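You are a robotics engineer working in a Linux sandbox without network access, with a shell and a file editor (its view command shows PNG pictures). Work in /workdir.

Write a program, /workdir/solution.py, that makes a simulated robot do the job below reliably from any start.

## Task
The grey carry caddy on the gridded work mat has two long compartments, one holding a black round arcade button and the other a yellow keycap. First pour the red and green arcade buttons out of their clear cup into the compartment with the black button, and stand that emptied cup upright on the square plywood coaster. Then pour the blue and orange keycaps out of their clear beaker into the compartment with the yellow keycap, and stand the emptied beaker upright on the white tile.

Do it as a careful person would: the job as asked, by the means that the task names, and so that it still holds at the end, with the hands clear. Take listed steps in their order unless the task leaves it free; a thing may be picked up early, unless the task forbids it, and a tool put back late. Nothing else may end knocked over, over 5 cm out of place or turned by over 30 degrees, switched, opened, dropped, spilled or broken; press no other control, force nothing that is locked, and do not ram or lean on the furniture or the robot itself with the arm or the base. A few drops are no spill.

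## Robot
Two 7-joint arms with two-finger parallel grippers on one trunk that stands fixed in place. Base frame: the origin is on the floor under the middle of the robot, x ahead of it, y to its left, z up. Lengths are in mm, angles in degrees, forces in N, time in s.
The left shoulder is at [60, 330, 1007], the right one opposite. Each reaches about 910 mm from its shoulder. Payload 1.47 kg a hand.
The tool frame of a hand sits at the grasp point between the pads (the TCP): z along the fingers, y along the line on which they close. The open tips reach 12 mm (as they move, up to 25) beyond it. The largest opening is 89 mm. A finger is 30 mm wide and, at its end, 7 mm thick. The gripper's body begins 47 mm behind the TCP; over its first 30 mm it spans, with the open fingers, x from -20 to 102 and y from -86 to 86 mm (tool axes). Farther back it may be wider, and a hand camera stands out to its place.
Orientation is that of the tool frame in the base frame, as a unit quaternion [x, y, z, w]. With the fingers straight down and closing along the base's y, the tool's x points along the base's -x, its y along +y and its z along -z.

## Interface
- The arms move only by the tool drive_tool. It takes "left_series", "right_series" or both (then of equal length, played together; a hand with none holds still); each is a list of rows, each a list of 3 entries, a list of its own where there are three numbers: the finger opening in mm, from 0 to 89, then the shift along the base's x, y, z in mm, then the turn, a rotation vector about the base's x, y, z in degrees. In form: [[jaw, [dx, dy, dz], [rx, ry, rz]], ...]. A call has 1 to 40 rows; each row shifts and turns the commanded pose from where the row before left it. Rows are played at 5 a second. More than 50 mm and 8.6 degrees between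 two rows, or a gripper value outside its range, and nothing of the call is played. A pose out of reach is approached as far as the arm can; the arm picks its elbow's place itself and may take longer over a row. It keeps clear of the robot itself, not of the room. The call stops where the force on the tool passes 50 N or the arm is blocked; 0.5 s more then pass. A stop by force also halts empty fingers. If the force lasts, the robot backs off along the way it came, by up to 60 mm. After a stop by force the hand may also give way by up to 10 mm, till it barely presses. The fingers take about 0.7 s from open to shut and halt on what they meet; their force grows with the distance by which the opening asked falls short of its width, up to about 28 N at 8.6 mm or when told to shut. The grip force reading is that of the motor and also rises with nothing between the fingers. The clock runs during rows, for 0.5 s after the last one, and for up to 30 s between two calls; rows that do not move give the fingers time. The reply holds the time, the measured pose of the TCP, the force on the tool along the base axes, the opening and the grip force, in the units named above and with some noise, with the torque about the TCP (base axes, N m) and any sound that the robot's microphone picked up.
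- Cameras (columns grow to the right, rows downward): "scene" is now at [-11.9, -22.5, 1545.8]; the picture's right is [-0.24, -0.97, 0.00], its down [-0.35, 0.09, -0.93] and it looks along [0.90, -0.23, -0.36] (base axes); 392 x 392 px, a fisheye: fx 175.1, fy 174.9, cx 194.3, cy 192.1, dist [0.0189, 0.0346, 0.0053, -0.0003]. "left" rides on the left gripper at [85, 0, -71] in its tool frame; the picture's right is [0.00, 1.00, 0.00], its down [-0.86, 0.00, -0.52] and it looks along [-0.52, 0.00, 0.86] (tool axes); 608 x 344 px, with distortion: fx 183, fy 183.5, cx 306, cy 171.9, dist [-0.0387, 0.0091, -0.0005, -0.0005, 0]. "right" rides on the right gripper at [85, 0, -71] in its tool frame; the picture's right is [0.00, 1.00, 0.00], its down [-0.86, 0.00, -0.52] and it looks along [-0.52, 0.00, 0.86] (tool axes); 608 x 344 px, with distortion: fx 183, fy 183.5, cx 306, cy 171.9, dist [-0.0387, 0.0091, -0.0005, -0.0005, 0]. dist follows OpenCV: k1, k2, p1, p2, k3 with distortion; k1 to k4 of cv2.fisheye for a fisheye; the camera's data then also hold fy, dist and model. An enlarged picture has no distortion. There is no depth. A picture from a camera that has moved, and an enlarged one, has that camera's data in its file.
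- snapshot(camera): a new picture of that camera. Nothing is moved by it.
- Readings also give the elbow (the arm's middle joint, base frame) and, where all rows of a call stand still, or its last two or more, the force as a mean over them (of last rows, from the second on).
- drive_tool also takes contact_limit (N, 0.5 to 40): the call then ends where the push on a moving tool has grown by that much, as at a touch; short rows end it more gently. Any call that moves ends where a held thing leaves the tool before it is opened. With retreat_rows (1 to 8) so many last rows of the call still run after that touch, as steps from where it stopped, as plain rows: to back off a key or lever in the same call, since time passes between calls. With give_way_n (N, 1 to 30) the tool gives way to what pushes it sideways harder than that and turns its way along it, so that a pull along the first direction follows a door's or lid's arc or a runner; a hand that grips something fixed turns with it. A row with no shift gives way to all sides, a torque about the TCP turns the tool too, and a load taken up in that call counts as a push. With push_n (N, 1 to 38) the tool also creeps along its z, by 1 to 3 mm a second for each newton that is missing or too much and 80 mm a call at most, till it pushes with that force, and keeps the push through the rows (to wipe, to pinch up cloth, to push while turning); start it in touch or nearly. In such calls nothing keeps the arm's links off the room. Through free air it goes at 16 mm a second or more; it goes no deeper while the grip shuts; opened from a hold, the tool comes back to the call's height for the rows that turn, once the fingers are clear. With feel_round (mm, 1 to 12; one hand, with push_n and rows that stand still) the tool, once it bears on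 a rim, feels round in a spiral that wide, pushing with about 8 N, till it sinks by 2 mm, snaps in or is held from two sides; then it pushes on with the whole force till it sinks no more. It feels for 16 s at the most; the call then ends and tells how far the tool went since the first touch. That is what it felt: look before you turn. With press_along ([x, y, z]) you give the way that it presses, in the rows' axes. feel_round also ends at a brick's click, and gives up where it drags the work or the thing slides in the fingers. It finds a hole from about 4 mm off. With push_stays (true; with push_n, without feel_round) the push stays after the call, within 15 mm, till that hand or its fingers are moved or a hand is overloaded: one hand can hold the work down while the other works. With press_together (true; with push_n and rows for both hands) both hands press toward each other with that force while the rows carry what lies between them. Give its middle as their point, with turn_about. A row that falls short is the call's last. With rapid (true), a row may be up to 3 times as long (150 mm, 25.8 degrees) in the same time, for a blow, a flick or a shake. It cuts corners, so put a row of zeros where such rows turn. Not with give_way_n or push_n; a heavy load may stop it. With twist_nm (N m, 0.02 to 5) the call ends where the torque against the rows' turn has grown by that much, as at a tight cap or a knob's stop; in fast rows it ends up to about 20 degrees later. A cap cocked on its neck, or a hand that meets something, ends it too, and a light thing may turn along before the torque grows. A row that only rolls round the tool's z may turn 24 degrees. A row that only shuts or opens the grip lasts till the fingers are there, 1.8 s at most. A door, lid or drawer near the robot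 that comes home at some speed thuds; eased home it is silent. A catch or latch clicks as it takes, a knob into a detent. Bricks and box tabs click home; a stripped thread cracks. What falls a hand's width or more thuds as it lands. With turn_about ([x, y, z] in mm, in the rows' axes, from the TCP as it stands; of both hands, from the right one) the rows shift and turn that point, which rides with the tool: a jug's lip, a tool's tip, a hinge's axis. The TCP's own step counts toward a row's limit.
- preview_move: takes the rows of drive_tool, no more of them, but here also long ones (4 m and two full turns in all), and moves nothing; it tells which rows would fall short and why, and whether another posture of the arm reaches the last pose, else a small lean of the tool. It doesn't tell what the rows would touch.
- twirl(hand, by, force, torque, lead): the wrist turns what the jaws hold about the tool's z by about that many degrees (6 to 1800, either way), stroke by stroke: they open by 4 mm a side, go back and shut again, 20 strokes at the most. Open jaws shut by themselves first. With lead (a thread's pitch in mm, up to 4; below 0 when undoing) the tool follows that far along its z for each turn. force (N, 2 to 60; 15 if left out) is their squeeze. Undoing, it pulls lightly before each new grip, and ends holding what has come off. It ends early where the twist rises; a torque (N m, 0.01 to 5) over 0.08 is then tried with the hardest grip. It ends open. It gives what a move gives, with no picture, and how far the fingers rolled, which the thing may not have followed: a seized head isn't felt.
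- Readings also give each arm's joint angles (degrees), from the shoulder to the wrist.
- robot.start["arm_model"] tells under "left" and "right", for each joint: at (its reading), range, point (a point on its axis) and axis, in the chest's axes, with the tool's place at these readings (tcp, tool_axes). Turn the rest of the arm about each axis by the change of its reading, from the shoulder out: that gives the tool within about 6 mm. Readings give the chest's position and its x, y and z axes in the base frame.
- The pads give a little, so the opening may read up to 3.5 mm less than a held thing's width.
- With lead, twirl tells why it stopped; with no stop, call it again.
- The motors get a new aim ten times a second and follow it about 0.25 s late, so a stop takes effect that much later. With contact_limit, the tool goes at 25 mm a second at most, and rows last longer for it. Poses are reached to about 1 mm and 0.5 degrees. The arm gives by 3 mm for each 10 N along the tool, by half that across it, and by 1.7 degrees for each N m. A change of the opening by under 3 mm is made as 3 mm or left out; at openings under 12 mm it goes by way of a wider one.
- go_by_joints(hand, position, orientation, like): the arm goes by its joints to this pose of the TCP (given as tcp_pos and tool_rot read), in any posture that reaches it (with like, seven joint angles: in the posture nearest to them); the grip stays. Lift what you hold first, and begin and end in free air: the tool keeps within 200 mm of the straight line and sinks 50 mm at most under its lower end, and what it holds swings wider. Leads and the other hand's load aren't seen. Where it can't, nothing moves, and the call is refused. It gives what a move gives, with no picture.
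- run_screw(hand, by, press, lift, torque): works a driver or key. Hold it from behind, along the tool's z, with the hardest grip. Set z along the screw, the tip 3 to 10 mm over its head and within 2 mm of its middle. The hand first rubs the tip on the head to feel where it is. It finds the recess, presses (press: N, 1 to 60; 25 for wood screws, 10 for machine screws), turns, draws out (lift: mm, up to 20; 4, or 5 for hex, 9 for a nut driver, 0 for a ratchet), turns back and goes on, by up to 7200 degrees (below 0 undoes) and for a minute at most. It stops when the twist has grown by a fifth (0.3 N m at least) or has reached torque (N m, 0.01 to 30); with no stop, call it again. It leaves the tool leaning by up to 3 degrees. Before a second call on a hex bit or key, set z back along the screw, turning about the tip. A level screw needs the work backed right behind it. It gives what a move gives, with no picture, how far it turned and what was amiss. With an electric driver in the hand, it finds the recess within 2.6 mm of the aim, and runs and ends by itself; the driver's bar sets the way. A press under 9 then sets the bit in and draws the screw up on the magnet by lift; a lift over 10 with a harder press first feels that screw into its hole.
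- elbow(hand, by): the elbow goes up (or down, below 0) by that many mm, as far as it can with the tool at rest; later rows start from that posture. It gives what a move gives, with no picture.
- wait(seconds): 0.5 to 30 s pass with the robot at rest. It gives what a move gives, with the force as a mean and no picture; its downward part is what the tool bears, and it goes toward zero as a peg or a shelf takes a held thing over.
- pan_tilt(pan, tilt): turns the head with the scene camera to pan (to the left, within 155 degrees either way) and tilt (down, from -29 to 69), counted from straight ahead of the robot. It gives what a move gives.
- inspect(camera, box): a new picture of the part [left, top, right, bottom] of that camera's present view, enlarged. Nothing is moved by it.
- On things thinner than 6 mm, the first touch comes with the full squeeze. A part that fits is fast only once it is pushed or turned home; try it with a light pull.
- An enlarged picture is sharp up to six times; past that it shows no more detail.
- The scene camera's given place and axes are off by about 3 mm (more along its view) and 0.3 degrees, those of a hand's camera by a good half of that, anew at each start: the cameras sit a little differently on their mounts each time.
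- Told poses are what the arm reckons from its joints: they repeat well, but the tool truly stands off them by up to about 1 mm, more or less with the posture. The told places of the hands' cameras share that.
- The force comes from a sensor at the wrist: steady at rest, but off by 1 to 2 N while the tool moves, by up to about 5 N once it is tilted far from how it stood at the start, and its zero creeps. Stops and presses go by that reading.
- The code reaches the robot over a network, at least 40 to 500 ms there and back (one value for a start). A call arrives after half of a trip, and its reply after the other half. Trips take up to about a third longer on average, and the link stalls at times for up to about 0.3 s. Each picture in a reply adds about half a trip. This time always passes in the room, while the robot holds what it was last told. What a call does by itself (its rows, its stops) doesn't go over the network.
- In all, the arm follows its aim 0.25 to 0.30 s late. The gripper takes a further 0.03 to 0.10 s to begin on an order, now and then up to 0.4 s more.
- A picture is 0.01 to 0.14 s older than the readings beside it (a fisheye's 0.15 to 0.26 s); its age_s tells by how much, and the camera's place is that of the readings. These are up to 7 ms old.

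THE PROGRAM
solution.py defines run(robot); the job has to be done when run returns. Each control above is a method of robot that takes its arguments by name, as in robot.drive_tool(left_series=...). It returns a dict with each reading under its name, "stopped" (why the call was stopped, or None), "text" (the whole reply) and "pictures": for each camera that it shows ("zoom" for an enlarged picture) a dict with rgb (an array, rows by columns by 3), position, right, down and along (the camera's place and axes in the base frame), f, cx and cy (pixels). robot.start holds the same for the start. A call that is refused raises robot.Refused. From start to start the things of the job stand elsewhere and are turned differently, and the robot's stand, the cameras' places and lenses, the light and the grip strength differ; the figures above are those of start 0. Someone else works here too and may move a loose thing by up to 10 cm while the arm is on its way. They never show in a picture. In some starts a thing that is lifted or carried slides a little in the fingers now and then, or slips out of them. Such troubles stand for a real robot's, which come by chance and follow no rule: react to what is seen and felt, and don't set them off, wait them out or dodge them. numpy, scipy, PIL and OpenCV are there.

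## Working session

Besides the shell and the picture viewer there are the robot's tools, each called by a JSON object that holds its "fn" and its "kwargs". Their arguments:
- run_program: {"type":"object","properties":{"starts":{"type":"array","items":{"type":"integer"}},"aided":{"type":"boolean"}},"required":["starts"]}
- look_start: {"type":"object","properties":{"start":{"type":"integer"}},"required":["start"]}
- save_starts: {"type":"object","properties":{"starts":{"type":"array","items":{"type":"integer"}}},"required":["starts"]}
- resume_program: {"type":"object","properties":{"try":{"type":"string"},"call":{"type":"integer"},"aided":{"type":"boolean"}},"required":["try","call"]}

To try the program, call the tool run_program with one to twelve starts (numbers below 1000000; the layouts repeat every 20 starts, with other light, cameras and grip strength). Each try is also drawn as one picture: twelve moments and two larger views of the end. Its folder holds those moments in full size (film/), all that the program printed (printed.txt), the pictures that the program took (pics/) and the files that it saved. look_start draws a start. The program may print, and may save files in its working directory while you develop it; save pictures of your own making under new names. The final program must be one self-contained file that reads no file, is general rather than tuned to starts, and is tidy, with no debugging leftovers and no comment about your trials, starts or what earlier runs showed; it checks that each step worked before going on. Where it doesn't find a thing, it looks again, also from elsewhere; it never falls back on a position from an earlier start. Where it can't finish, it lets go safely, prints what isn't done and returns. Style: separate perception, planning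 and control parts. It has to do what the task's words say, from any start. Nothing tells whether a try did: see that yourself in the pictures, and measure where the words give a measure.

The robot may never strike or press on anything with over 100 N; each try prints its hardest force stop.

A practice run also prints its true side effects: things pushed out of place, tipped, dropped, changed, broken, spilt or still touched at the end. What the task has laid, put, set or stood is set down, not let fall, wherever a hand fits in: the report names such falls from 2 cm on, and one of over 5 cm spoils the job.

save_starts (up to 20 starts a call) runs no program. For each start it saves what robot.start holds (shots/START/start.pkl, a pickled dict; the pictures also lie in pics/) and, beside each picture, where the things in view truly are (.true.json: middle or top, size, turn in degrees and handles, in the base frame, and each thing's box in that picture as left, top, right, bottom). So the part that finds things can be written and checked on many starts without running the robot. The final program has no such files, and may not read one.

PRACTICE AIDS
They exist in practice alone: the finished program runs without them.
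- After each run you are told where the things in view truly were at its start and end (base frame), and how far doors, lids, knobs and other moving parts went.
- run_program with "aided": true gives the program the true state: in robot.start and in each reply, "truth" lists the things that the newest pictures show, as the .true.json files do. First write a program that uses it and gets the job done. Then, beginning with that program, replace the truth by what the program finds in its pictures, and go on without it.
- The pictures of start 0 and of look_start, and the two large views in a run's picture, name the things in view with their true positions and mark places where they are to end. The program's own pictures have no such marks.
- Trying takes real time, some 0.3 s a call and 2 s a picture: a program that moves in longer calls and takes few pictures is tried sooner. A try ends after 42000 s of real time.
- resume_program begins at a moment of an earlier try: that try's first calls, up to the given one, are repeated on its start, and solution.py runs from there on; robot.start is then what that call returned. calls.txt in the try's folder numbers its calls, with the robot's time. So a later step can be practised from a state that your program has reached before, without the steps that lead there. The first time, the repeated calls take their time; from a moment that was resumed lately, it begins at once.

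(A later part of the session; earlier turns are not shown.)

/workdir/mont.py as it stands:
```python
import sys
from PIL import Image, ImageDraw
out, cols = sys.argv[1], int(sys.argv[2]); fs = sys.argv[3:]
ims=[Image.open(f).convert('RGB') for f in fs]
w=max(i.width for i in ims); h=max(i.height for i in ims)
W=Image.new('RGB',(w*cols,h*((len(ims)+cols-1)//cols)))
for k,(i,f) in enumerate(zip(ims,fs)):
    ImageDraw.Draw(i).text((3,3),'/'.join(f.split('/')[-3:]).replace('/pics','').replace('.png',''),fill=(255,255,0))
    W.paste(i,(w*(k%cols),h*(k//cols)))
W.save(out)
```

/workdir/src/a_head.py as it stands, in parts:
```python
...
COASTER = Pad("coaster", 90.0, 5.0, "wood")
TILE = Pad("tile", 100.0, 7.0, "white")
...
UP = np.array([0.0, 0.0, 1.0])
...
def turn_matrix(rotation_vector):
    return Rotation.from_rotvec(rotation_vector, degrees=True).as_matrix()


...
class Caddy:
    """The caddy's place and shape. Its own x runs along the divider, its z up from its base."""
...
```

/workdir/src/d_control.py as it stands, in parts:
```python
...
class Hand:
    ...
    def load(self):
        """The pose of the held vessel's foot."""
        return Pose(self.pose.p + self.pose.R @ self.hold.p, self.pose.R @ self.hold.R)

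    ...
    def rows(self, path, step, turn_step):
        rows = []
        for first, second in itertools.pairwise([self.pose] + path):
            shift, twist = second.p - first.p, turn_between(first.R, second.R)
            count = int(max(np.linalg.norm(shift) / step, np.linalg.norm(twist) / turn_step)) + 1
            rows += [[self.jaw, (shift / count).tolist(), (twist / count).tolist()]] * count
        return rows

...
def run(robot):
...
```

```bash
cd /workdir; cat > data.py <<'E'
import json,glob,os,numpy as np
from PIL import Image
from scipy.spatial.transform import Rotation as Rot
NAMES = {'cup':'empty measuring cup','beaker':'lab beaker','coaster':'plywood coaster','tile':'transfer tile'}
class Shot(dict):
    def pic(s):
        d=json.load(open(s['path']+'.json')); d['rgb']=np.array(Image.open(s['path']+'.png').convert('RGB'))
        for k in ('position','right','down','along'): d[k]=np.array(d[k])
        return d
def shots(run):
    files=sorted(f[:-4] for f in glob.glob(run+'/pics/*.png') if not os.path.basename(f).startswith('000') and os.path.exists(f[:-4]+'.json'))
    out=[]; state={}; T={}
    for l in open(run+'/log.jsonl'):
        d=json.loads(l); state.update({k:v for k,v in d.items() if k.startswith(('left_','right_','time'))})
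        fresh={}
        for t in d.get('truth') or []: fresh.setdefault(t['name'],[]).append(t)
        for k,v in fresh.items():
            if k!='caddy' or len(v)==2: T[k]=v
        for c in d.get('cams',[]):
            if len(out)>=len(files): break
            st=[s.split(':')[0] for s in d['stack']]
            out.append(Shot(path=files[len(out)],n=d['n'],cam=d['args']['camera'],zoom=c=='zoom',stack=st,lines=d['stack'],state=dict(state),T=dict(T),fresh=fresh,run=run))
    return out
def tool(s,h=None):
    h=h or s['cam']; return np.array(s['state'][h+'_tcp_pos']),Rot.from_quat(s['state'][h+'_tool_rot']).as_matrix()
E
python3 - <<'E'
from data import *
np.set_printoptions(precision=1,suppress=True,linewidth=200)
for r in sorted(glob.glob('runs/008_*')):
    S=shots(r); o=[]
    for s in S:
        if s['cam']=='scene' or 'survey' in s['stack']: continue
        name=NAMES['cup' if s['cam']=='right' else 'beaker']
        if s['state'][s['cam']+'_opening']>85 or name not in s['fresh']: continue
        t=s['fresh'][name][0]; p,R=tool(s); c=R.T@(np.array(t['centre'])-p)
        o.append(f"{s['cam'][0]}{s['n']}:{c[0]:.0f},{c[1]:.0f},{c[2]:.0f}/t{t['tilt']}")
    print(r[5:],*o)
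print([(s['n'],s['cam'],s['stack'][2:4],s['path'][-9:]) for s in S])
E
python3 mont.py view/a.png 3 $(for s in 8 11 13 16 14 19; do ls runs/008_start$s/pics/*right.png | tail -2 | head -1; done) $(for s in 8 11 13 16 14 19; do ls runs/008_start$s/pics/*left.png | tail -1; done)
```

```text
008_start10 r16:12,-0,19/t0 r22:11,0,19/t0 r26:9,0,19/t126 r28:10,0,19/t1 r31:5,1,19/t3 r33:5,-0,18/t4 l54:16,-2,23/t0 l59:15,-2,23/t0 l64:16,-1,23/t125 l66:15,-3,22/t0 l69:15,-2,23/t0 l71:15,-1,22/t0
008_start11 r16:11,-0,19/t0 r22:11,-0,18/t1 r26:12,-1,19/t126 r28:11,-1,18/t1 r31:11,-0,18/t0 r33:11,-0,18/t0 l54:16,-2,22/t0 l59:15,-1,22/t0 l64:16,-1,22/t126 l66:15,-1,22/t0 l69:16,-1,22/t0 l71:15,-1,23/t0
008_start13 r16:13,0,19/t0 r22:12,-1,19/t0 r26:11,2,19/t125 r28:13,-0,19/t0 r31:12,1,20/t0 r33:13,1,19/t0 l54:15,-1,23/t0 l59:15,-1,23/t0 l64:16,-1,23/t125 l66:16,0,23/t1 l69:16,-1,23/t1 l71:15,-1,22/t0
008_start14 r16:13,-0,18/t0 r22:10,-1,19/t1 r26:7,0,18/t126 r28:3,-0,17/t4 r31:-3,-1,14/t7 r33:-2,0,14/t7 l54:16,-3,22/t0 l59:17,-3,22/t1 l64:11,0,22/t120 l66:12,-3,21/t8 l69:11,-2,22/t7 l71:12,-2,22/t8
008_start15 r16:12,0,18/t1 r22:11,-0,19/t1 r26:11,-1,18/t125 r28:12,0,18/t1 r31:12,1,19/t1 r33:12,0,18/t0 l54:16,-0,21/t0 l59:16,-0,21/t0 l64:16,-2,21/t125 l66:16,-0,22/t1 l69:15,-1,22/t1 l71:16,-0,22/t1
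008_start16 r16:9,-1,17/t3 r22:9,-1,18/t2 r26:4,1,19/t128 r28:5,-0,18/t4 r31:2,-0,18/t6 r33:2,-1,18/t7 l54:17,-2,23/t1 l59:16,-2,23/t2 l64:18,-0,23/t123 l66:17,-2,23/t2 l69:19,-2,25/t4 l71:19,-2,24/t4
008_start17 r16:11,0,18/t0 r22:11,0,18/t0 r26:12,-1,18/t125 r28:11,-0,18/t0 r31:11,0,19/t0 r33:11,-1,18/t0 l54:15,-1,22/t0 l59:15,-2,23/t0 l64:16,-1,22/t125 l66:15,-2,22/t0 l69:16,-2,22/t0 l71:16,-2,22/t0
008_start18 r16:11,0,18/t0 r22:6,0,18/t2 r26:2,0,18/t127 r28:2,0,17/t4 r31:1,0,18/t4 r33:2,0,18/t4 l54:16,0,22/t0 l59:16,0,22/t0 l64:16,-2,21/t125 l66:17,0,21/t2 l69:17,-0,22/t3 l71:16,-0,22/t3
008_start19 r16:12,0,18/t0 r22:12,-0,19/t0 r26:13,1,19/t125 r28:8,1,20/t2 r31:9,1,20/t3 r33:9,1,20/t3 l54:16,-2,23/t0 l59:17,-1,23/t2 l64:15,-1,23/t121 l66:14,-2,23/t5 l69:17,-2,24/t7 l71:16,-2,23/t7
008_start20 r16:13,0,19/t0 r22:13,1,19/t1 r26:14,0,19/t125 r28:13,1,19/t0 r31:12,1,19/t1 r33:13,1,20/t0 l54:15,-1,23/t0 l59:15,-1,22/t0 l64:16,-0,23/t125 l66:15,-1,23/t1 l69:16,-1,23/t0 l71:16,-1,23/t0
008_start8 r16:12,0,18/t1 r22:12,1,19/t1 r26:11,-2,18/t126 r28:12,0,19/t1 r31:12,1,19/t0 r33:11,0,19/t1 l54:16,-1,22/t0 l59:16,-1,22/t0 l64:16,-0,22/t125 l66:16,-1,23/t0 l69:17,-0,22/t0 l71:16,-2,22/t0
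008_start9 r16:13,0,19/t0 r22:13,1,19/t0 r26:13,-0,19/t125 r28:13,1,19/t0 r31:13,1,19/t0 r33:13,1,19/t0 l54:16,-0,23/t0 l59:16,-1,23/t0 l64:15,-1,23/t125 l66:16,-2,23/t1 l69:16,-1,24/t0 l71:16,-1,23/t0
[(4, 'scene', ['survey', 'overview'], '/006_zoom'), (5, 'left', ['survey', 'overview'], '/007_left'), (6, 'right', ['survey', 'overview'], '008_right'), (9, 'right', ['do', 'pick_up'], '011_right'), (11, 'right', ['do', 'pick_up'], '014_right'), (13, 'right', ['do', 'pick_up'], '016_right'), (16, 'right', ['do', 'pick_up'], '020_right'), (20, 'scene', ['do', 'pour'], '/025_zoom'), (21, 'left', ['do', 'pour'], '/026_left'), (22, 'right', ['do', 'pour'], '027_right'), (26, 'right', ['do', 'pour'], '032_right'), (28, 'right', ['do', 'pour'], '035_right'), (31, 'right', ['do', 'stand'], '038_right'), (33, 'right', ['do', 'stand'], '041_right'), (37, 'right', ['do', 'stand'], '046_right'), (42, 'right', ['do', 'view'], '053_right'), (47, 'left', ['do', 'pick_up'], '/059_left'), (49, 'left', ['do', 'pick_up'], '/061_left'), (51, 'left', ['do', 'pick_up'], '/064_left'), (54, 'left', ['do', 'pick_up'], '/067_left'), (58, 'scene', ['do', 'pour'], '/072_zoom'), (59, 'left', ['do', 'pour'], '/073_left'), (60, 'right', ['do', 'pour'], '074_right'), (64, 'left', ['do', 'pour'], '/079_left'), (66, 'left', ['do', 'pour'], '/082_left'), (69, 'left', ['do', 'stand'], '/085_left'), (71, 'left', ['do', 'stand'], '/087_left'), (75, 'left', ['do', 'stand'], '/092_left'), (80, 'left', ['do', 'view'], '/098_left')]
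```

View /workdir/view/a.png

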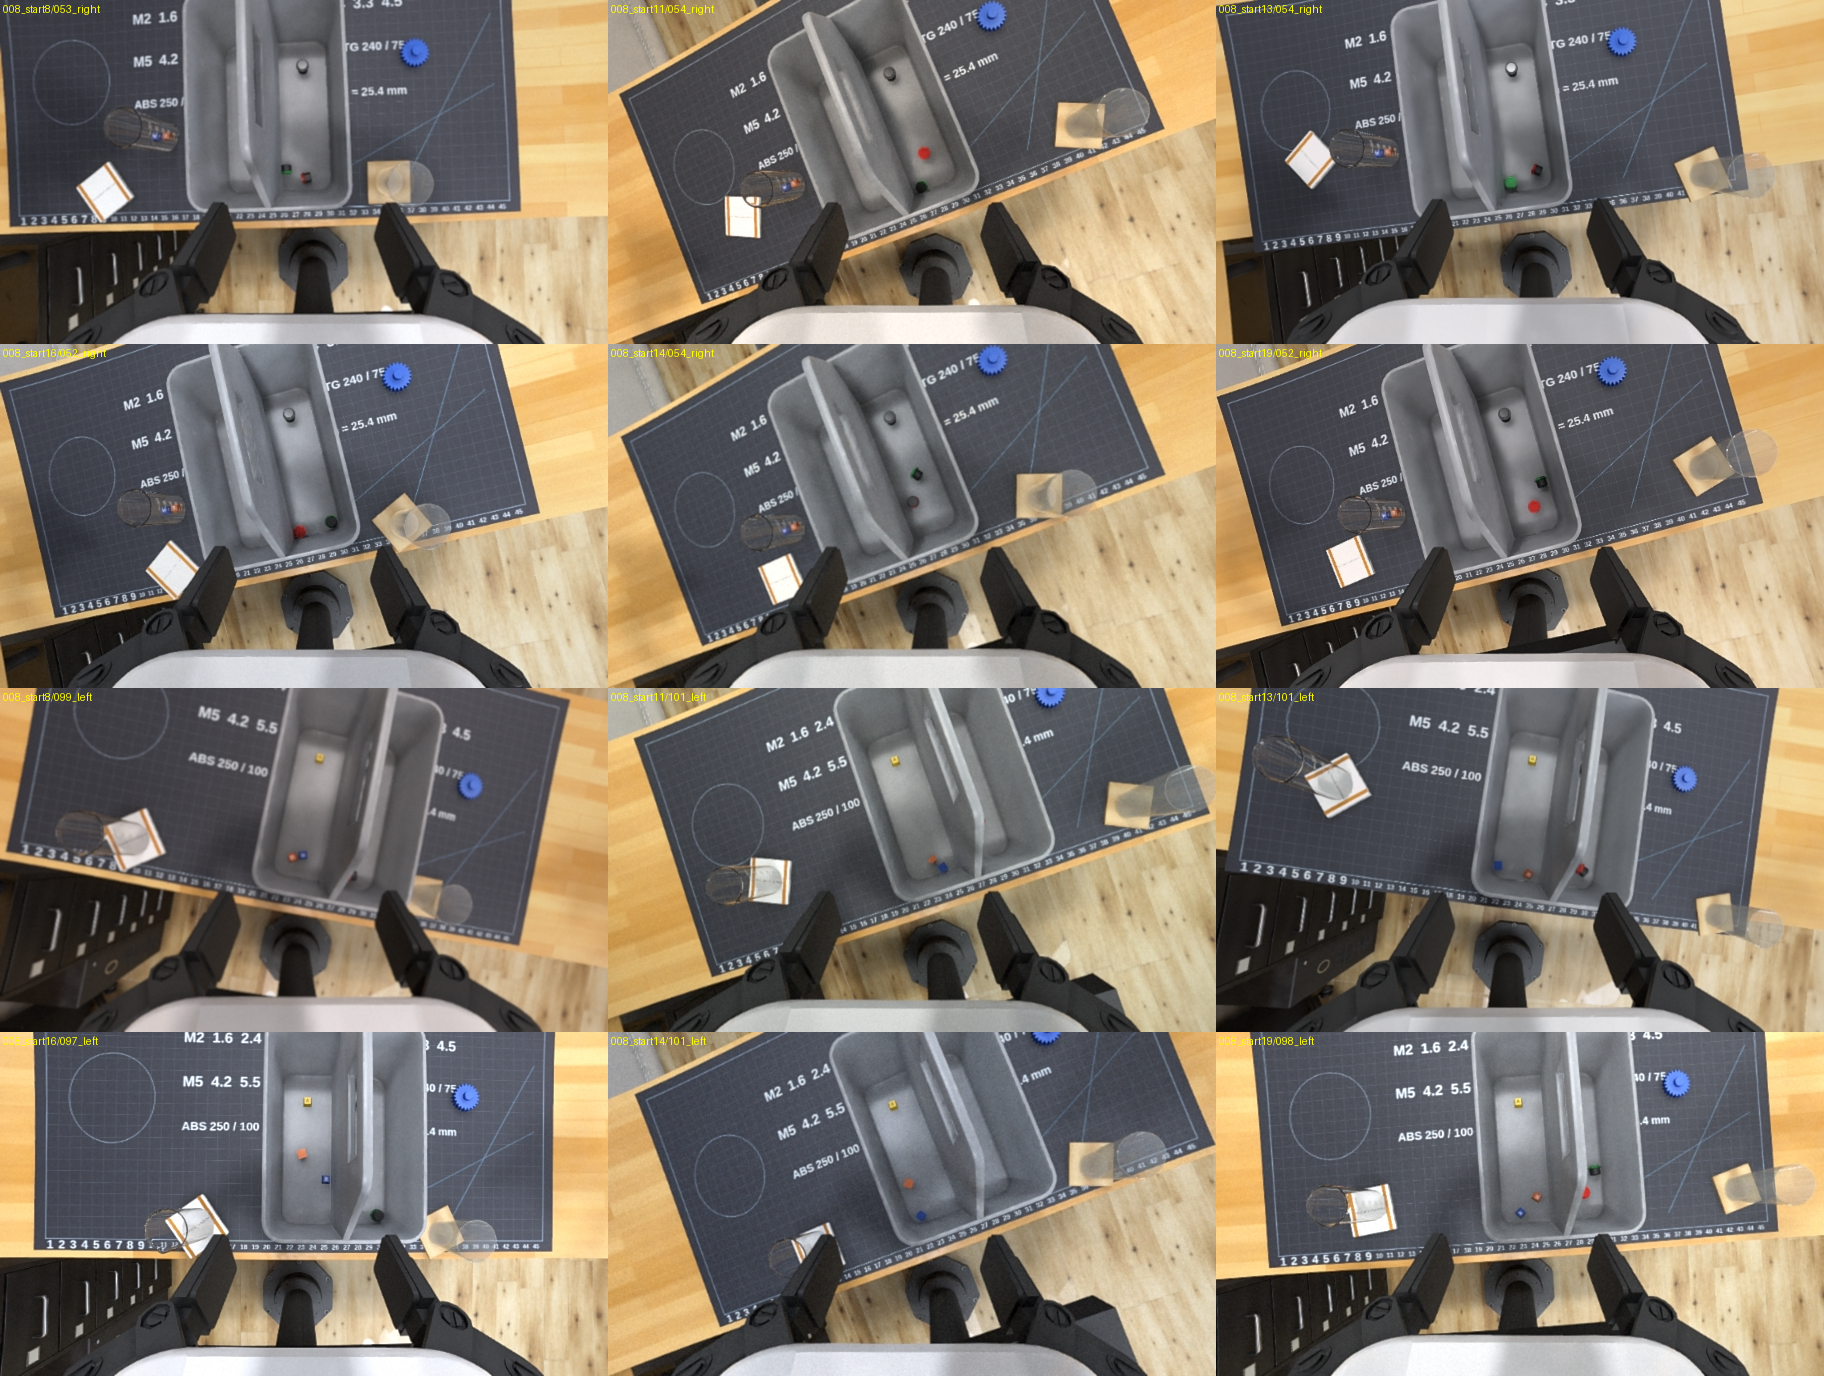

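```bash
cd /workdir; python3 - <<'E'
from data import *
import subprocess
fs=[]
for r,ns in (('008_start14',(9,11,13,31,33,37)),('008_start19',(47,49,51,69,71,75)),('008_start8',(20,21,22))):
    fs+=[s['path']+'.png' for s in shots('runs/'+r) if s['n'] in ns]
subprocess.run(['python3','mont.py','view/a.png','3']+fs)
E
```

```text
(no output)
```

View /workdir/view/a.png

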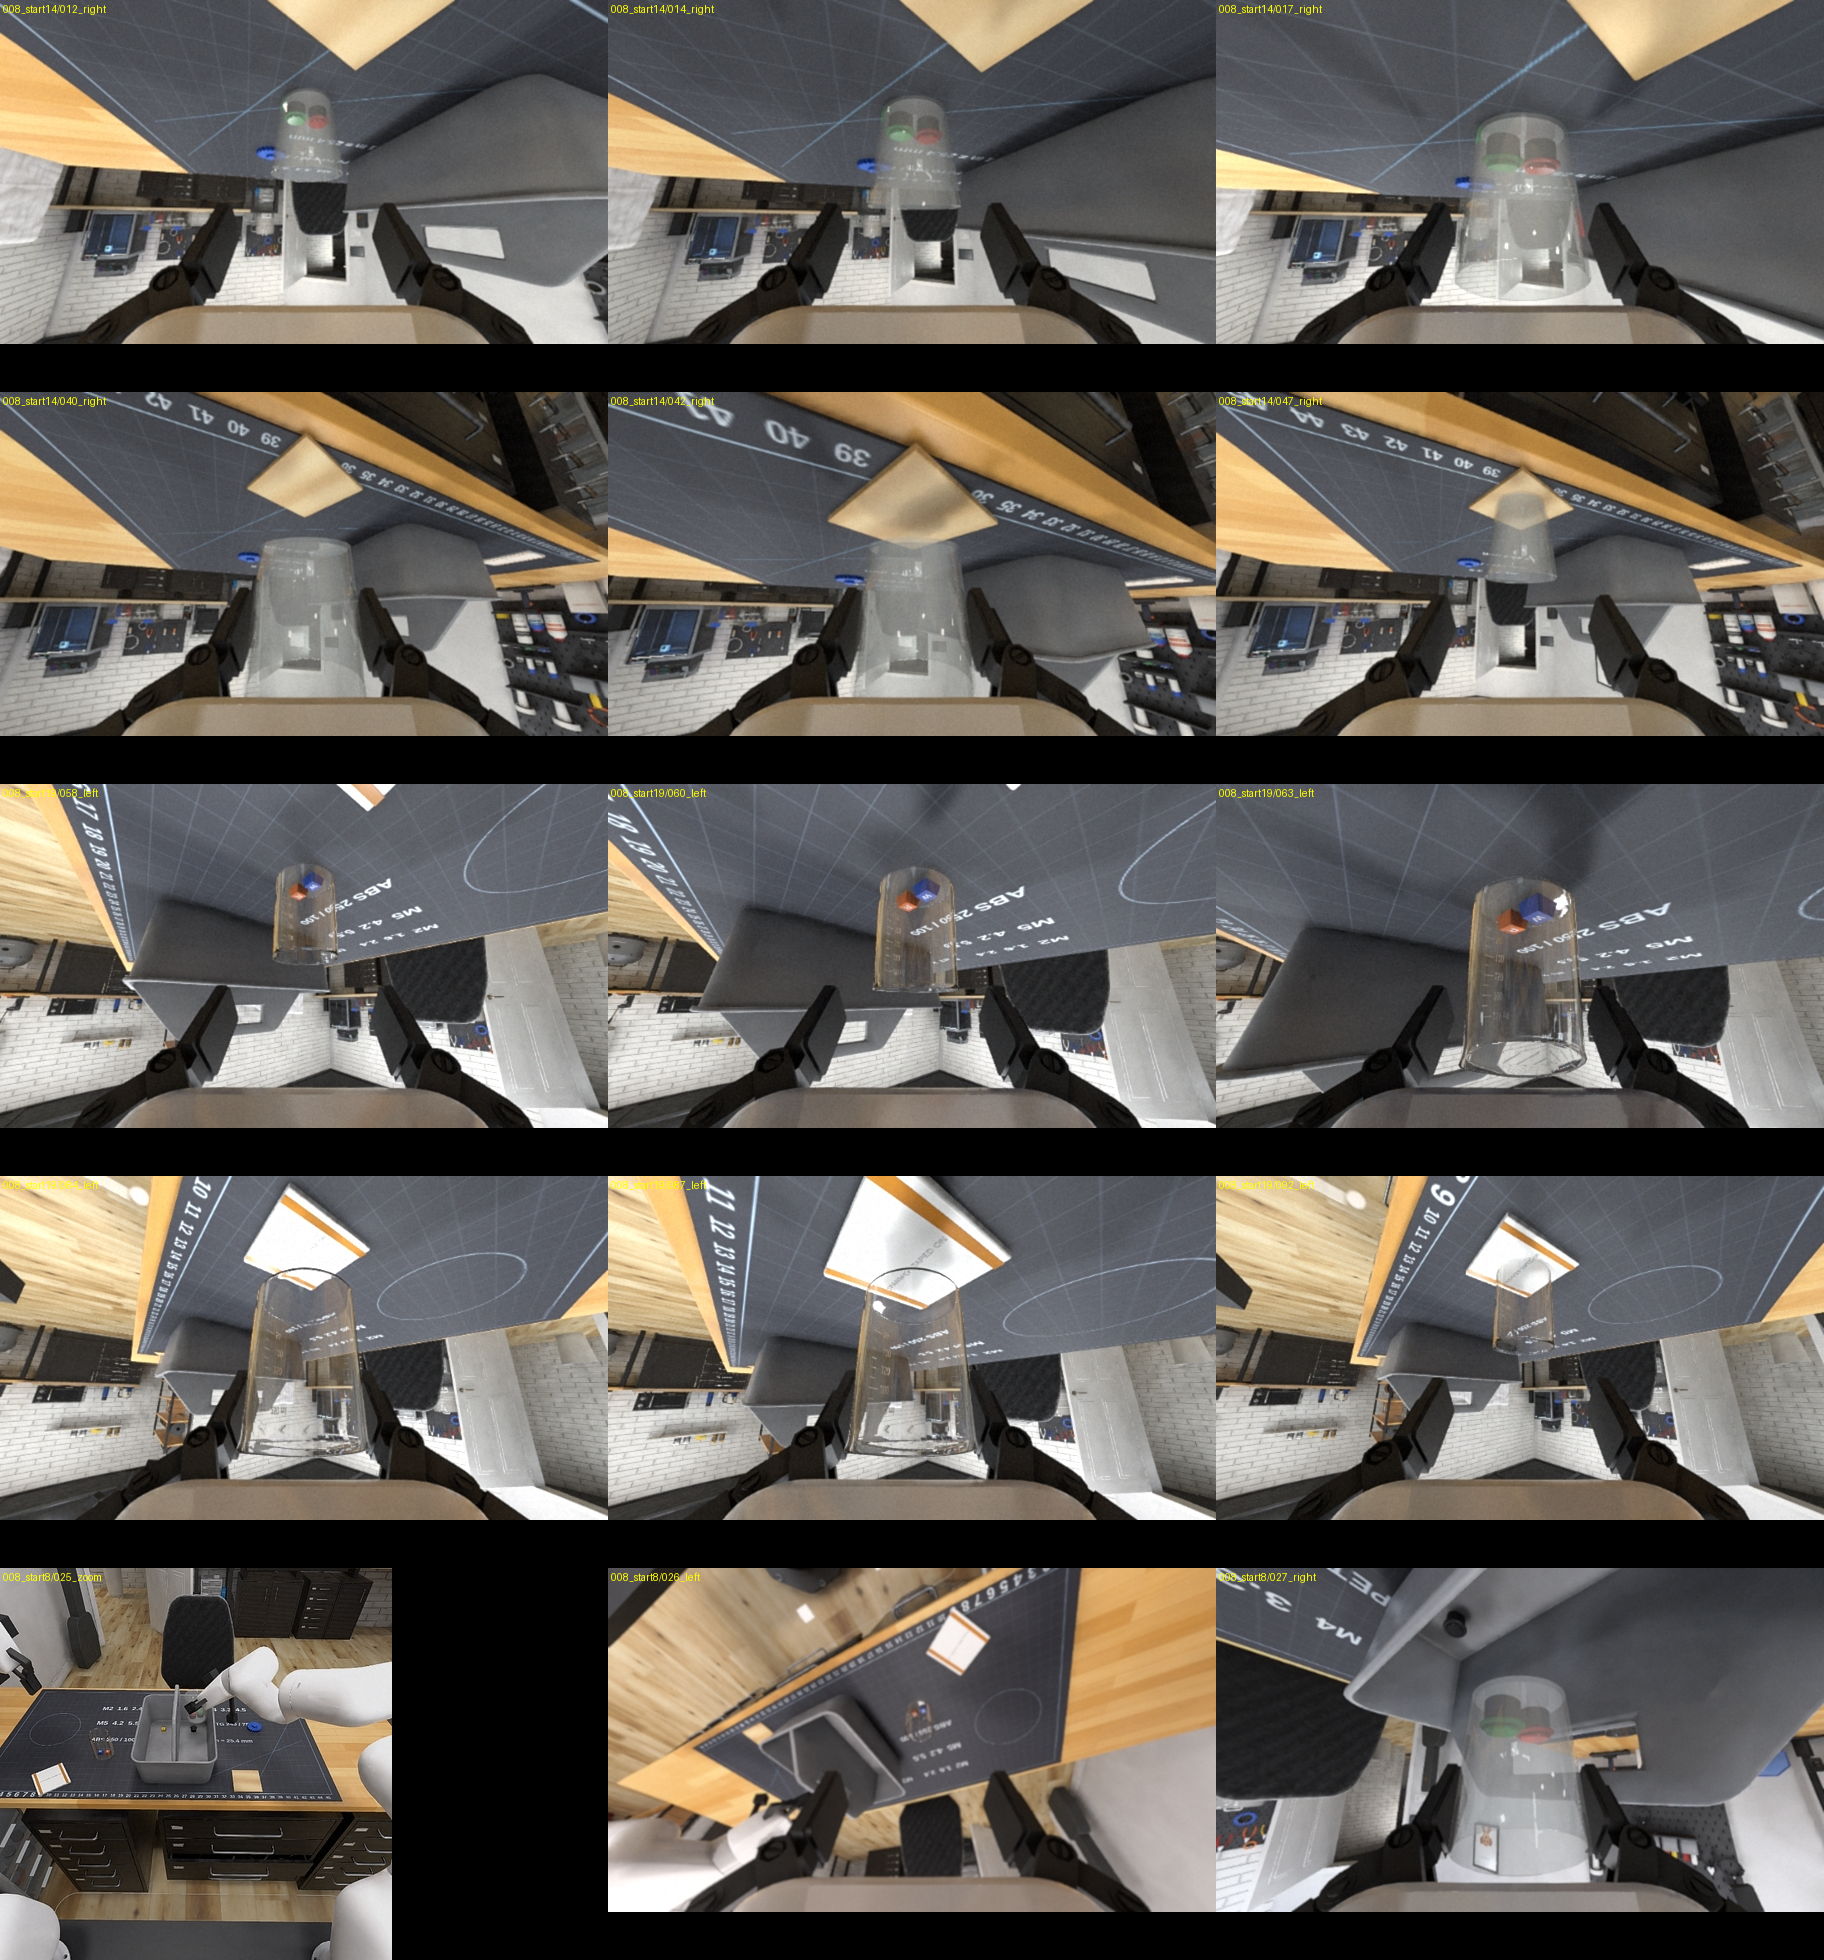

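```bash
cd /workdir; cat > src/b_see.py <<'E'
# ======================================================================================
# Perception
# ======================================================================================

REACH_LOW, REACH_HIGH = np.array([300.0, -800.0]), np.array([1100.0, 800.0])
FINGER_TIP_ROW = 0.57   # share of a hand camera's picture above which the fingers never show


def blurred(image, sigma):
    return cv2.GaussianBlur(image, (0, 0), sigma)


def slopes(image):
    """An image's derivatives along its columns and along its rows."""
    return cv2.Sobel(image, cv2.CV_32F, 1, 0, scale=0.125), cv2.Sobel(image, cv2.CV_32F, 0, 1, scale=0.125)


class View:
    """A picture together with the camera that took it."""

    def __init__(self, picture, on_hand=False):
        self.rgb = np.asarray(picture["rgb"], np.float32)
        self.eye = np.array(picture["position"], float)
        self.axes = np.column_stack([picture["right"], picture["down"], picture["along"]])
        self.focal = np.array([picture["f"], picture.get("fy", picture["f"])])
        self.middle = np.array([picture["cx"], picture["cy"]])
        self.distortion = picture.get("dist", [0.0] * 5)
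        self.free = np.ones(self.rgb.shape[:2], np.float32)
        if on_hand:
            self.free[int(FINGER_TIP_ROW * len(self.free)):] = 0.0
        self.shade = np.log(self.rgb.mean(axis=2) + 12.0)

    def project(self, points):
        """Pixels (column, row) of points; those out of sight land far outside the picture."""
        own = (points - self.eye) @ self.axes
        depth = np.maximum(own[..., 2], 1e-3)
        x, y = own[..., 0] / depth, own[..., 1] / depth
        square = np.minimum(x * x + y * y, 6.0)
        k1, k2, p1, p2, k3 = self.distortion
        gain = 1.0 + square * (k1 + square * (k2 + square * k3))
        bent = np.stack([x * gain + 2 * p1 * x * y + p2 * (square + 2 * x * x),
                         y * gain + 2 * p2 * x * y + p1 * (square + 2 * y * y)], axis=-1)
        return np.where(square[..., None] < 6.0, bent * self.focal + self.middle, -1000.0).astype(np.float32)

    def box(self, points):
        """The part of the picture that holds the points."""
        pixels, size = self.project(points), self.rgb.shape[1::-1]
        return np.clip([pixels.min(axis=0), pixels.max(axis=0)], 0, size).astype(int).ravel().tolist()


def sampled(image, pixels):
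    """An image's values at a table of pixels, zero outside it."""
    return cv2.remap(image, pixels, None, cv2.INTER_LINEAR, borderMode=cv2.BORDER_CONSTANT)


class Grid:
    """Level points at even spacing: x grows with the row and y with the column."""

    def __init__(self, z, step, near=None, reach=0.0):
        low, high = (REACH_LOW, REACH_HIGH) if near is None else (near[:2] - reach, near[:2] + reach)
        x, y = np.meshgrid(*(np.arange(low[k], high[k] + step / 2, step) for k in (0, 1)), indexing="ij")
        self.step, self.points = step, np.stack([x, y, np.full_like(x, z)], axis=-1)

    def seen_from_above(self, view, image):
        """An image of the view, redrawn on the grid, and where it is valid."""
        pixels = view.project(self.points)
        valid = cv2.erode((sampled(view.free, pixels) > 0.999).astype(np.float32), np.ones((5, 5), np.uint8))
        return cv2.remap(image, pixels, None, cv2.INTER_LINEAR, borderMode=cv2.BORDER_REPLICATE), valid

    def along_outline(self, image, offsets, weights):
        """For each grid point, the weighted mean of the image at the given level offsets from it."""
        half = int(np.abs(offsets).max() / self.step) + 1
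        kernel = np.zeros((2 * half + 1, 2 * half + 1), np.float32)
        np.add.at(kernel, tuple(np.rint(offsets[:, :2] / self.step).astype(int).T + half), weights / len(offsets))
        return cv2.filter2D(image, -1, kernel, borderType=cv2.BORDER_CONSTANT)

    def best(self, scores):
        """The place and the value of the highest score."""
        return self.points[np.unravel_index(scores.argmax(), scores.shape)], float(scores.max())


# ---- the bench


def agreement(views, z, step):
    """How well the fine patterns of the views coincide on a level plane."""
    grid, patterns = Grid(z, step), []
    for view in views:
        shade, valid = grid.seen_from_above(view, blurred(view.shade, step / 5.0))
        detail = blurred(shade, 0.8) - blurred(shade, 2.5)
        patterns.append(valid * detail / np.sqrt(blurred(detail * detail, 5.0) + 4e-4))
    return sum(float((first * second).mean()) for first, second in itertools.combinations(patterns, 2))


def find_table(views):
    """The height of the bench: the level on which the views agree best."""
    z = max(np.arange(600.0, 1000.0, 6.0), key=lambda level: agreement(views, level, 6.0))
    return float(max(z + np.arange(-8.0, 8.5), key=lambda level: agreement(views, level, 3.0)))


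# ---- the caddy


def rim_outline():
    """Points of the caddy's rim in its own axes, and the outward direction at each."""
    angle = np.linspace(0.0, 2 * np.pi, 32, endpoint=False) + np.pi / 32
    corner_out = np.column_stack([np.cos(angle), np.sin(angle)])
    straight = np.array([Caddy.HALF_LENGTH, Caddy.HALF_WIDTH]) - Caddy.CORNER
    points, outward = [np.sign(corner_out) * straight + Caddy.CORNER * corner_out], [corner_out]
    for out in np.array([[1.0, 0.0], [-1.0, 0.0], [0.0, 1.0], [0.0, -1.0]]):
        way = np.abs(out[::-1])
        along = np.arange(-straight @ way, straight @ way, 5.0)
        points.append(out * (straight + Caddy.CORNER) + along[:, None] * way)
        outward.append(np.tile(out, (len(along), 1)))
    return np.vstack(points), np.vstack(outward)


def turned(points, yaw):
    return points @ turn_matrix(yaw * UP)[:2, :2].T


def bright_lines(grid, view):
    """Narrow bright lines on the grid, as the cosine and sine of twice the direction across them."""
    shade, valid = grid.seen_from_above(view, view.shade)
    along_y, along_x = slopes(blurred(shade, 3.5 / grid.step))
    (xy, xx), yy = slopes(along_x), slopes(along_y)[0]
    lines = np.stack([yy - xx, -2 * xy]) * (4.0 / grid.step) ** 2
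    return valid * (xx + yy < 0) * lines / (np.linalg.norm(lines, axis=0) + 0.03)


def match_rim(views, grid, yaws):
    lines = sum(bright_lines(grid, view) for view in views).astype(np.float32)
    lines = [blurred(part, 0.7) for part in lines]
    points, outward = rim_outline()
    matches = []
    for yaw in yaws:
        offsets, (x, y) = turned(points, yaw), turned(outward, yaw).T
        scores = grid.along_outline(lines[0], offsets, x * x - y * y) + grid.along_outline(lines[1], offsets, 2 * x * y)
        matches.append(grid.best(scores) + (yaw,))
    return max(matches, key=lambda match: match[1])


def find_caddy(views, table):
    """The caddy, found by the bright bead of its rim; None if it is not seen."""
    z = table + Caddy.RIM - 2.0
    centre, _, yaw = match_rim(views, Grid(z, 4.0), np.arange(-90.0, 90.0, 3.0))
    centre, score, yaw = match_rim(views, Grid(z, 2.0, centre, 240.0), yaw + np.arange(-2.0, 2.1, 0.5))
    DEBUG['score'] = score
    return Caddy((centre[0], centre[1], table), yaw) if score > 0.1 else None


# ---- the pads


def square_outline(side):
    """Points on the sides of a square about its middle, and the inward direction at each."""
    along = np.linspace(-0.46, 0.46, 24) * side
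    edge = np.column_stack([np.full_like(along, side / 2), along])
    inward = np.tile([-1.0, 0.0], (len(along), 1))
    return (np.vstack([turned(part, yaw) for yaw in (0, 90, 180, 270)]) for part in (edge, inward))


def pad_evidence(grid, view, pad):
    """On the grid: the direction in which it turns brighter, and how much it has the pad's colour."""
    rgb, valid = grid.seen_from_above(view, view.rgb)
    along_y, along_x = slopes(blurred(np.log(rgb[..., 0] + 12.0), 0.8))
    rise = np.stack([along_x, along_y])
    warmth = (rgb[..., 0] - rgb[..., 2]) / (rgb[..., 0] + 20.0)
    bright = np.clip((rgb[..., 0] - 90.0) / 40.0, 0.0, 1.0)
    warm = np.clip((warmth - 0.1) / 0.1, 0.0, 1.0)
    colour = bright * (warm if pad.colour == "wood" else 1.0 - warm)
    return valid * rise / (np.linalg.norm(rise, axis=0) + 0.08), valid * colour


def match_pad(view, pad, grid, yaws):
    rise, colour = pad_evidence(grid, view, pad)
    inside = cv2.blur(colour, (int(0.6 * pad.side / grid.step) | 1,) * 2)
    points, inward = square_outline(pad.side)
    matches = []
    for yaw in yaws:
        offsets, (x, y) = turned(points, yaw), turned(inward, yaw).T
        edges = grid.along_outline(rise[0], offsets, x) + grid.along_outline(rise[1], offsets, y)
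        matches.append(grid.best(edges * (0.2 + 0.8 * inside)) + (yaw,))
    return max(matches, key=lambda match: match[1])


def find_pad(views, pad, table, near=None):
    """The middle of a pad's top, found as a bright square of its size and colour; None if it is not seen."""
    z, found = table + pad.thickness, []
    for view in views:
        centre, _, yaw = match_pad(view, pad, Grid(z, 4.0, near, 200.0), np.arange(0.0, 90.0, 5.0))
        found.append(match_pad(view, pad, Grid(z, 1.5, centre, pad.side), yaw + np.arange(-4.0, 4.1, 1.0)))
    centre, score, _ = max(found, key=lambda match: match[1])
    DEBUG['score'] = [round(f[1], 2) for f in found]
    return centre if score > 0.1 else None
E
cat > harness.py <<'E'
import time
from data import *
DEBUG={}
exec(open('/workdir/src/a_head.py').read()+open('/workdir/src/b_see.py').read()+open('/workdir/src/c_plan.py').read())
np.set_printoptions(precision=1,suppress=True,linewidth=220)
def V(s): return View(s.pic(), s['cam']!='scene' and not s['zoom'])
def tcaddy(s): return np.r_[np.mean([t['top'][:2] for t in s['T']['caddy']],axis=0),813]
def tpos(s,thing): return np.array(s['T'][NAMES[thing.name]][0]['centre'])
RUNS=sorted(r for r in glob.glob('/workdir/runs/*') if os.path.exists(r+'/log.jsonl'))
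E
cat > /tmp/t1.py <<'E'
import sys; sys.path.insert(0,'/workdir')
from harness import *
for r in RUNS:
    S=shots(r); vs=[V(s) for s in S[:3]]; t0=time.time()
    z=find_table(vs); t1=time.time()
    c=find_caddy(vs,z); o=[f'z{z-813:+.0f}',c.centre[:2]-tcaddy(S[2])[:2],c.yaw,round(DEBUG['score'],2)]; t2=time.time()
    for pad in (COASTER,TILE):
        p=find_pad(vs,pad,z); o+=[p[:2]-tpos(S[2],pad)[:2],DEBUG['score']]
    print(r[14:],*o,f'{t1-t0:.1f} {t2-t1:.1f} {time.time()-t2:.1f}')
E
python3 /tmp/t1.py
```

```text
007_start7 z-1 [-2.  -1.5] 0.0 1.31 [ 0.5 -2.5] [0.69, 0.29, 0.75] [-2.5  1. ] [0.72, 0.69, 0.63] 1.6 0.6 0.9
008_start10 z-2 [-2.   1.5] 0.0 0.95 [ 1.5 -3. ] [0.58, 0.35, 0.67] [-2.   0.5] [0.67, 0.71, 0.38] 1.3 0.6 0.9
008_start11 z+11 [-4.   1.5] 0.0 0.95 [-4.5  3.5] [0.67, 0.34, 0.73] [-11.    1.5] [0.67, 0.68, 0.3] 1.3 0.6 1.0
008_start13 z+0 [-2.   0.5] 0.5 1.21 [ 1.  -3.5] [0.73, 0.3, 0.74] [-0.5  0. ] [0.68, 0.67, 0.2] 1.4 0.6 0.9
008_start14 z+7 [-4.   1.5] 0.0 1.08 [0. 1.] [0.67, 0.3, 0.71] [-6.  5.] [0.72, 0.75, 0.65] 1.3 0.6 0.9
008_start15 z+10 [-3.   0.5] 0.0 1.07 [-6.5 -1. ] [0.71, 0.26, 0.75] [-6. -2.] [0.78, 0.7, 0.64] 1.3 0.6 0.9
008_start16 z+1 [-2.   1.5] 0.5 1.19 [ 1.5 -1. ] [0.67, 0.39, 0.68] [-4.  2.] [0.64, 0.66, 0.54] 1.2 0.6 0.9
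008_start17 z+5 [-2.  -2.5] 0.0 1.19 [-4.   2.5] [0.68, 0.29, 0.6] [-1.   0.5] [0.64, 0.7, 0.55] 1.3 0.6 0.9
008_start18 z+2 [-4.  -1.5] 0.0 1.33 [-3.   2.5] [0.69, 0.5, 0.68] [-7.5 -4. ] [0.72, 0.71, 0.19] 1.2 0.6 0.9
008_start19 z+10 [-4.   3.5] 0.0 1.09 [-3.5  1.5] [0.68, 0.27, 0.78] [-4.   3.5] [0.73, 0.74, 0.67] 1.3 0.6 0.9
008_start20 z+22 [-13.    0.5] 0.0 0.78 [-9.   5.5] [0.66, 0.3, 0.48] [-17.   5.] [0.66, 0.68, 0.23] 1.1 0.6 0.9
008_start8 z-1 [-2.  -0.5] 0.0 1.04 [6.  0.5] [0.74, 0.35, 0.67] [-1.5  0. ] [0.67, 0.68, 0.23] 1.1 0.6 0.9
008_start9 z+5 [-4.   2.5] 0.0 1.08 [-3.  -2.5] [0.65, 0.3, 0.67] [-5.5  2. ] [0.63, 0.67, 0.45] 1.1 0.6 0.9
```

```bash
cd /workdir; cat > /tmp/t2.py <<'E'
import sys; sys.path.insert(0,'/workdir')
from harness import *
zs=np.arange(783,845,1.0)
for r in RUNS:
    S=shots(r); vs=[V(s) for s in S[:3]]; o=[]
    N={s['n']:s for s in S}
    st={c:View(Shot(path=r+'/pics/000_'+c).pic(),True) for c in('left','right')}
    for name,pair in (('sl',(vs[0],vs[1])),('sr',(vs[0],vs[2])),('lr',(vs[1],vs[2])),('l0',(vs[1],st['left'])),('r0',(vs[2],st['right'])),('rs',(vs[2],V(N[9]))),('ls',(vs[1],V(N[47])))):
        a=np.array([agreement(pair,z,3.0) for z in zs]); o.append(f'{name}{zs[a.argmax()]-813:+3.0f}({1000*a.max():.0f})')
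    print(r[14:].ljust(12),*o)
E
python3 /tmp/t2.py
```

```text
007_start7   sl +3(70) sr -6(77) lr -1(7) l0 -1(68) r0 -4(45) rs -1(57) ls -2(41)
008_start10  sl+26(18) sr -8(27) lr +0(41) l0 -4(53) r0 +0(42) rs +4(58) ls -3(37)
008_start11  sl +8(25) sr+13(54) lr-12(23) l0 +2(69) r0 -3(56) rs +1(49) ls +0(27)
008_start13  sl +2(88) sr -4(66) lr-18(29) l0 -1(44) r0 -7(43) rs +1(40) ls +1(35)
008_start14  sl +9(48) sr +2(72) lr +0(31) l0 +0(52) r0 -1(47) rs +2(51) ls -3(37)
008_start15  sl+10(49) sr +8(58) lr-15(26) l0 +1(35) r0 -2(56) rs +1(65) ls +1(53)
008_start16  sl +6(86) sr -3(92) lr +0(23) l0 -1(54) r0 +0(43) rs +0(57) ls -2(34)
008_start17  sl +7(63) sr +2(73) lr +2(56) l0 +4(54) r0 +1(44) rs +0(51) ls +2(39)
008_start18  sl +5(69) sr -3(73) lr +3(23) l0 -5(35) r0 +1(51) rs +1(64) ls +2(47)
008_start19  sl+10(57) sr +5(42) lr -2(47) l0 -1(61) r0 -1(64) rs +1(90) ls -2(40)
008_start20  sl+19(47) sr+23(37) lr-30(48) l0 -4(36) r0 -6(39) rs +0(50) ls +1(34)
008_start8   sl+16(20) sr-13(32) lr-29(56) l0 -3(40) r0 -1(51) rs +0(71) ls +0(51)
008_start9   sl+10(53) sr-17(30) lr-30(46) l0 -2(56) r0 -2(40) rs +1(42) ls +0(35)
```

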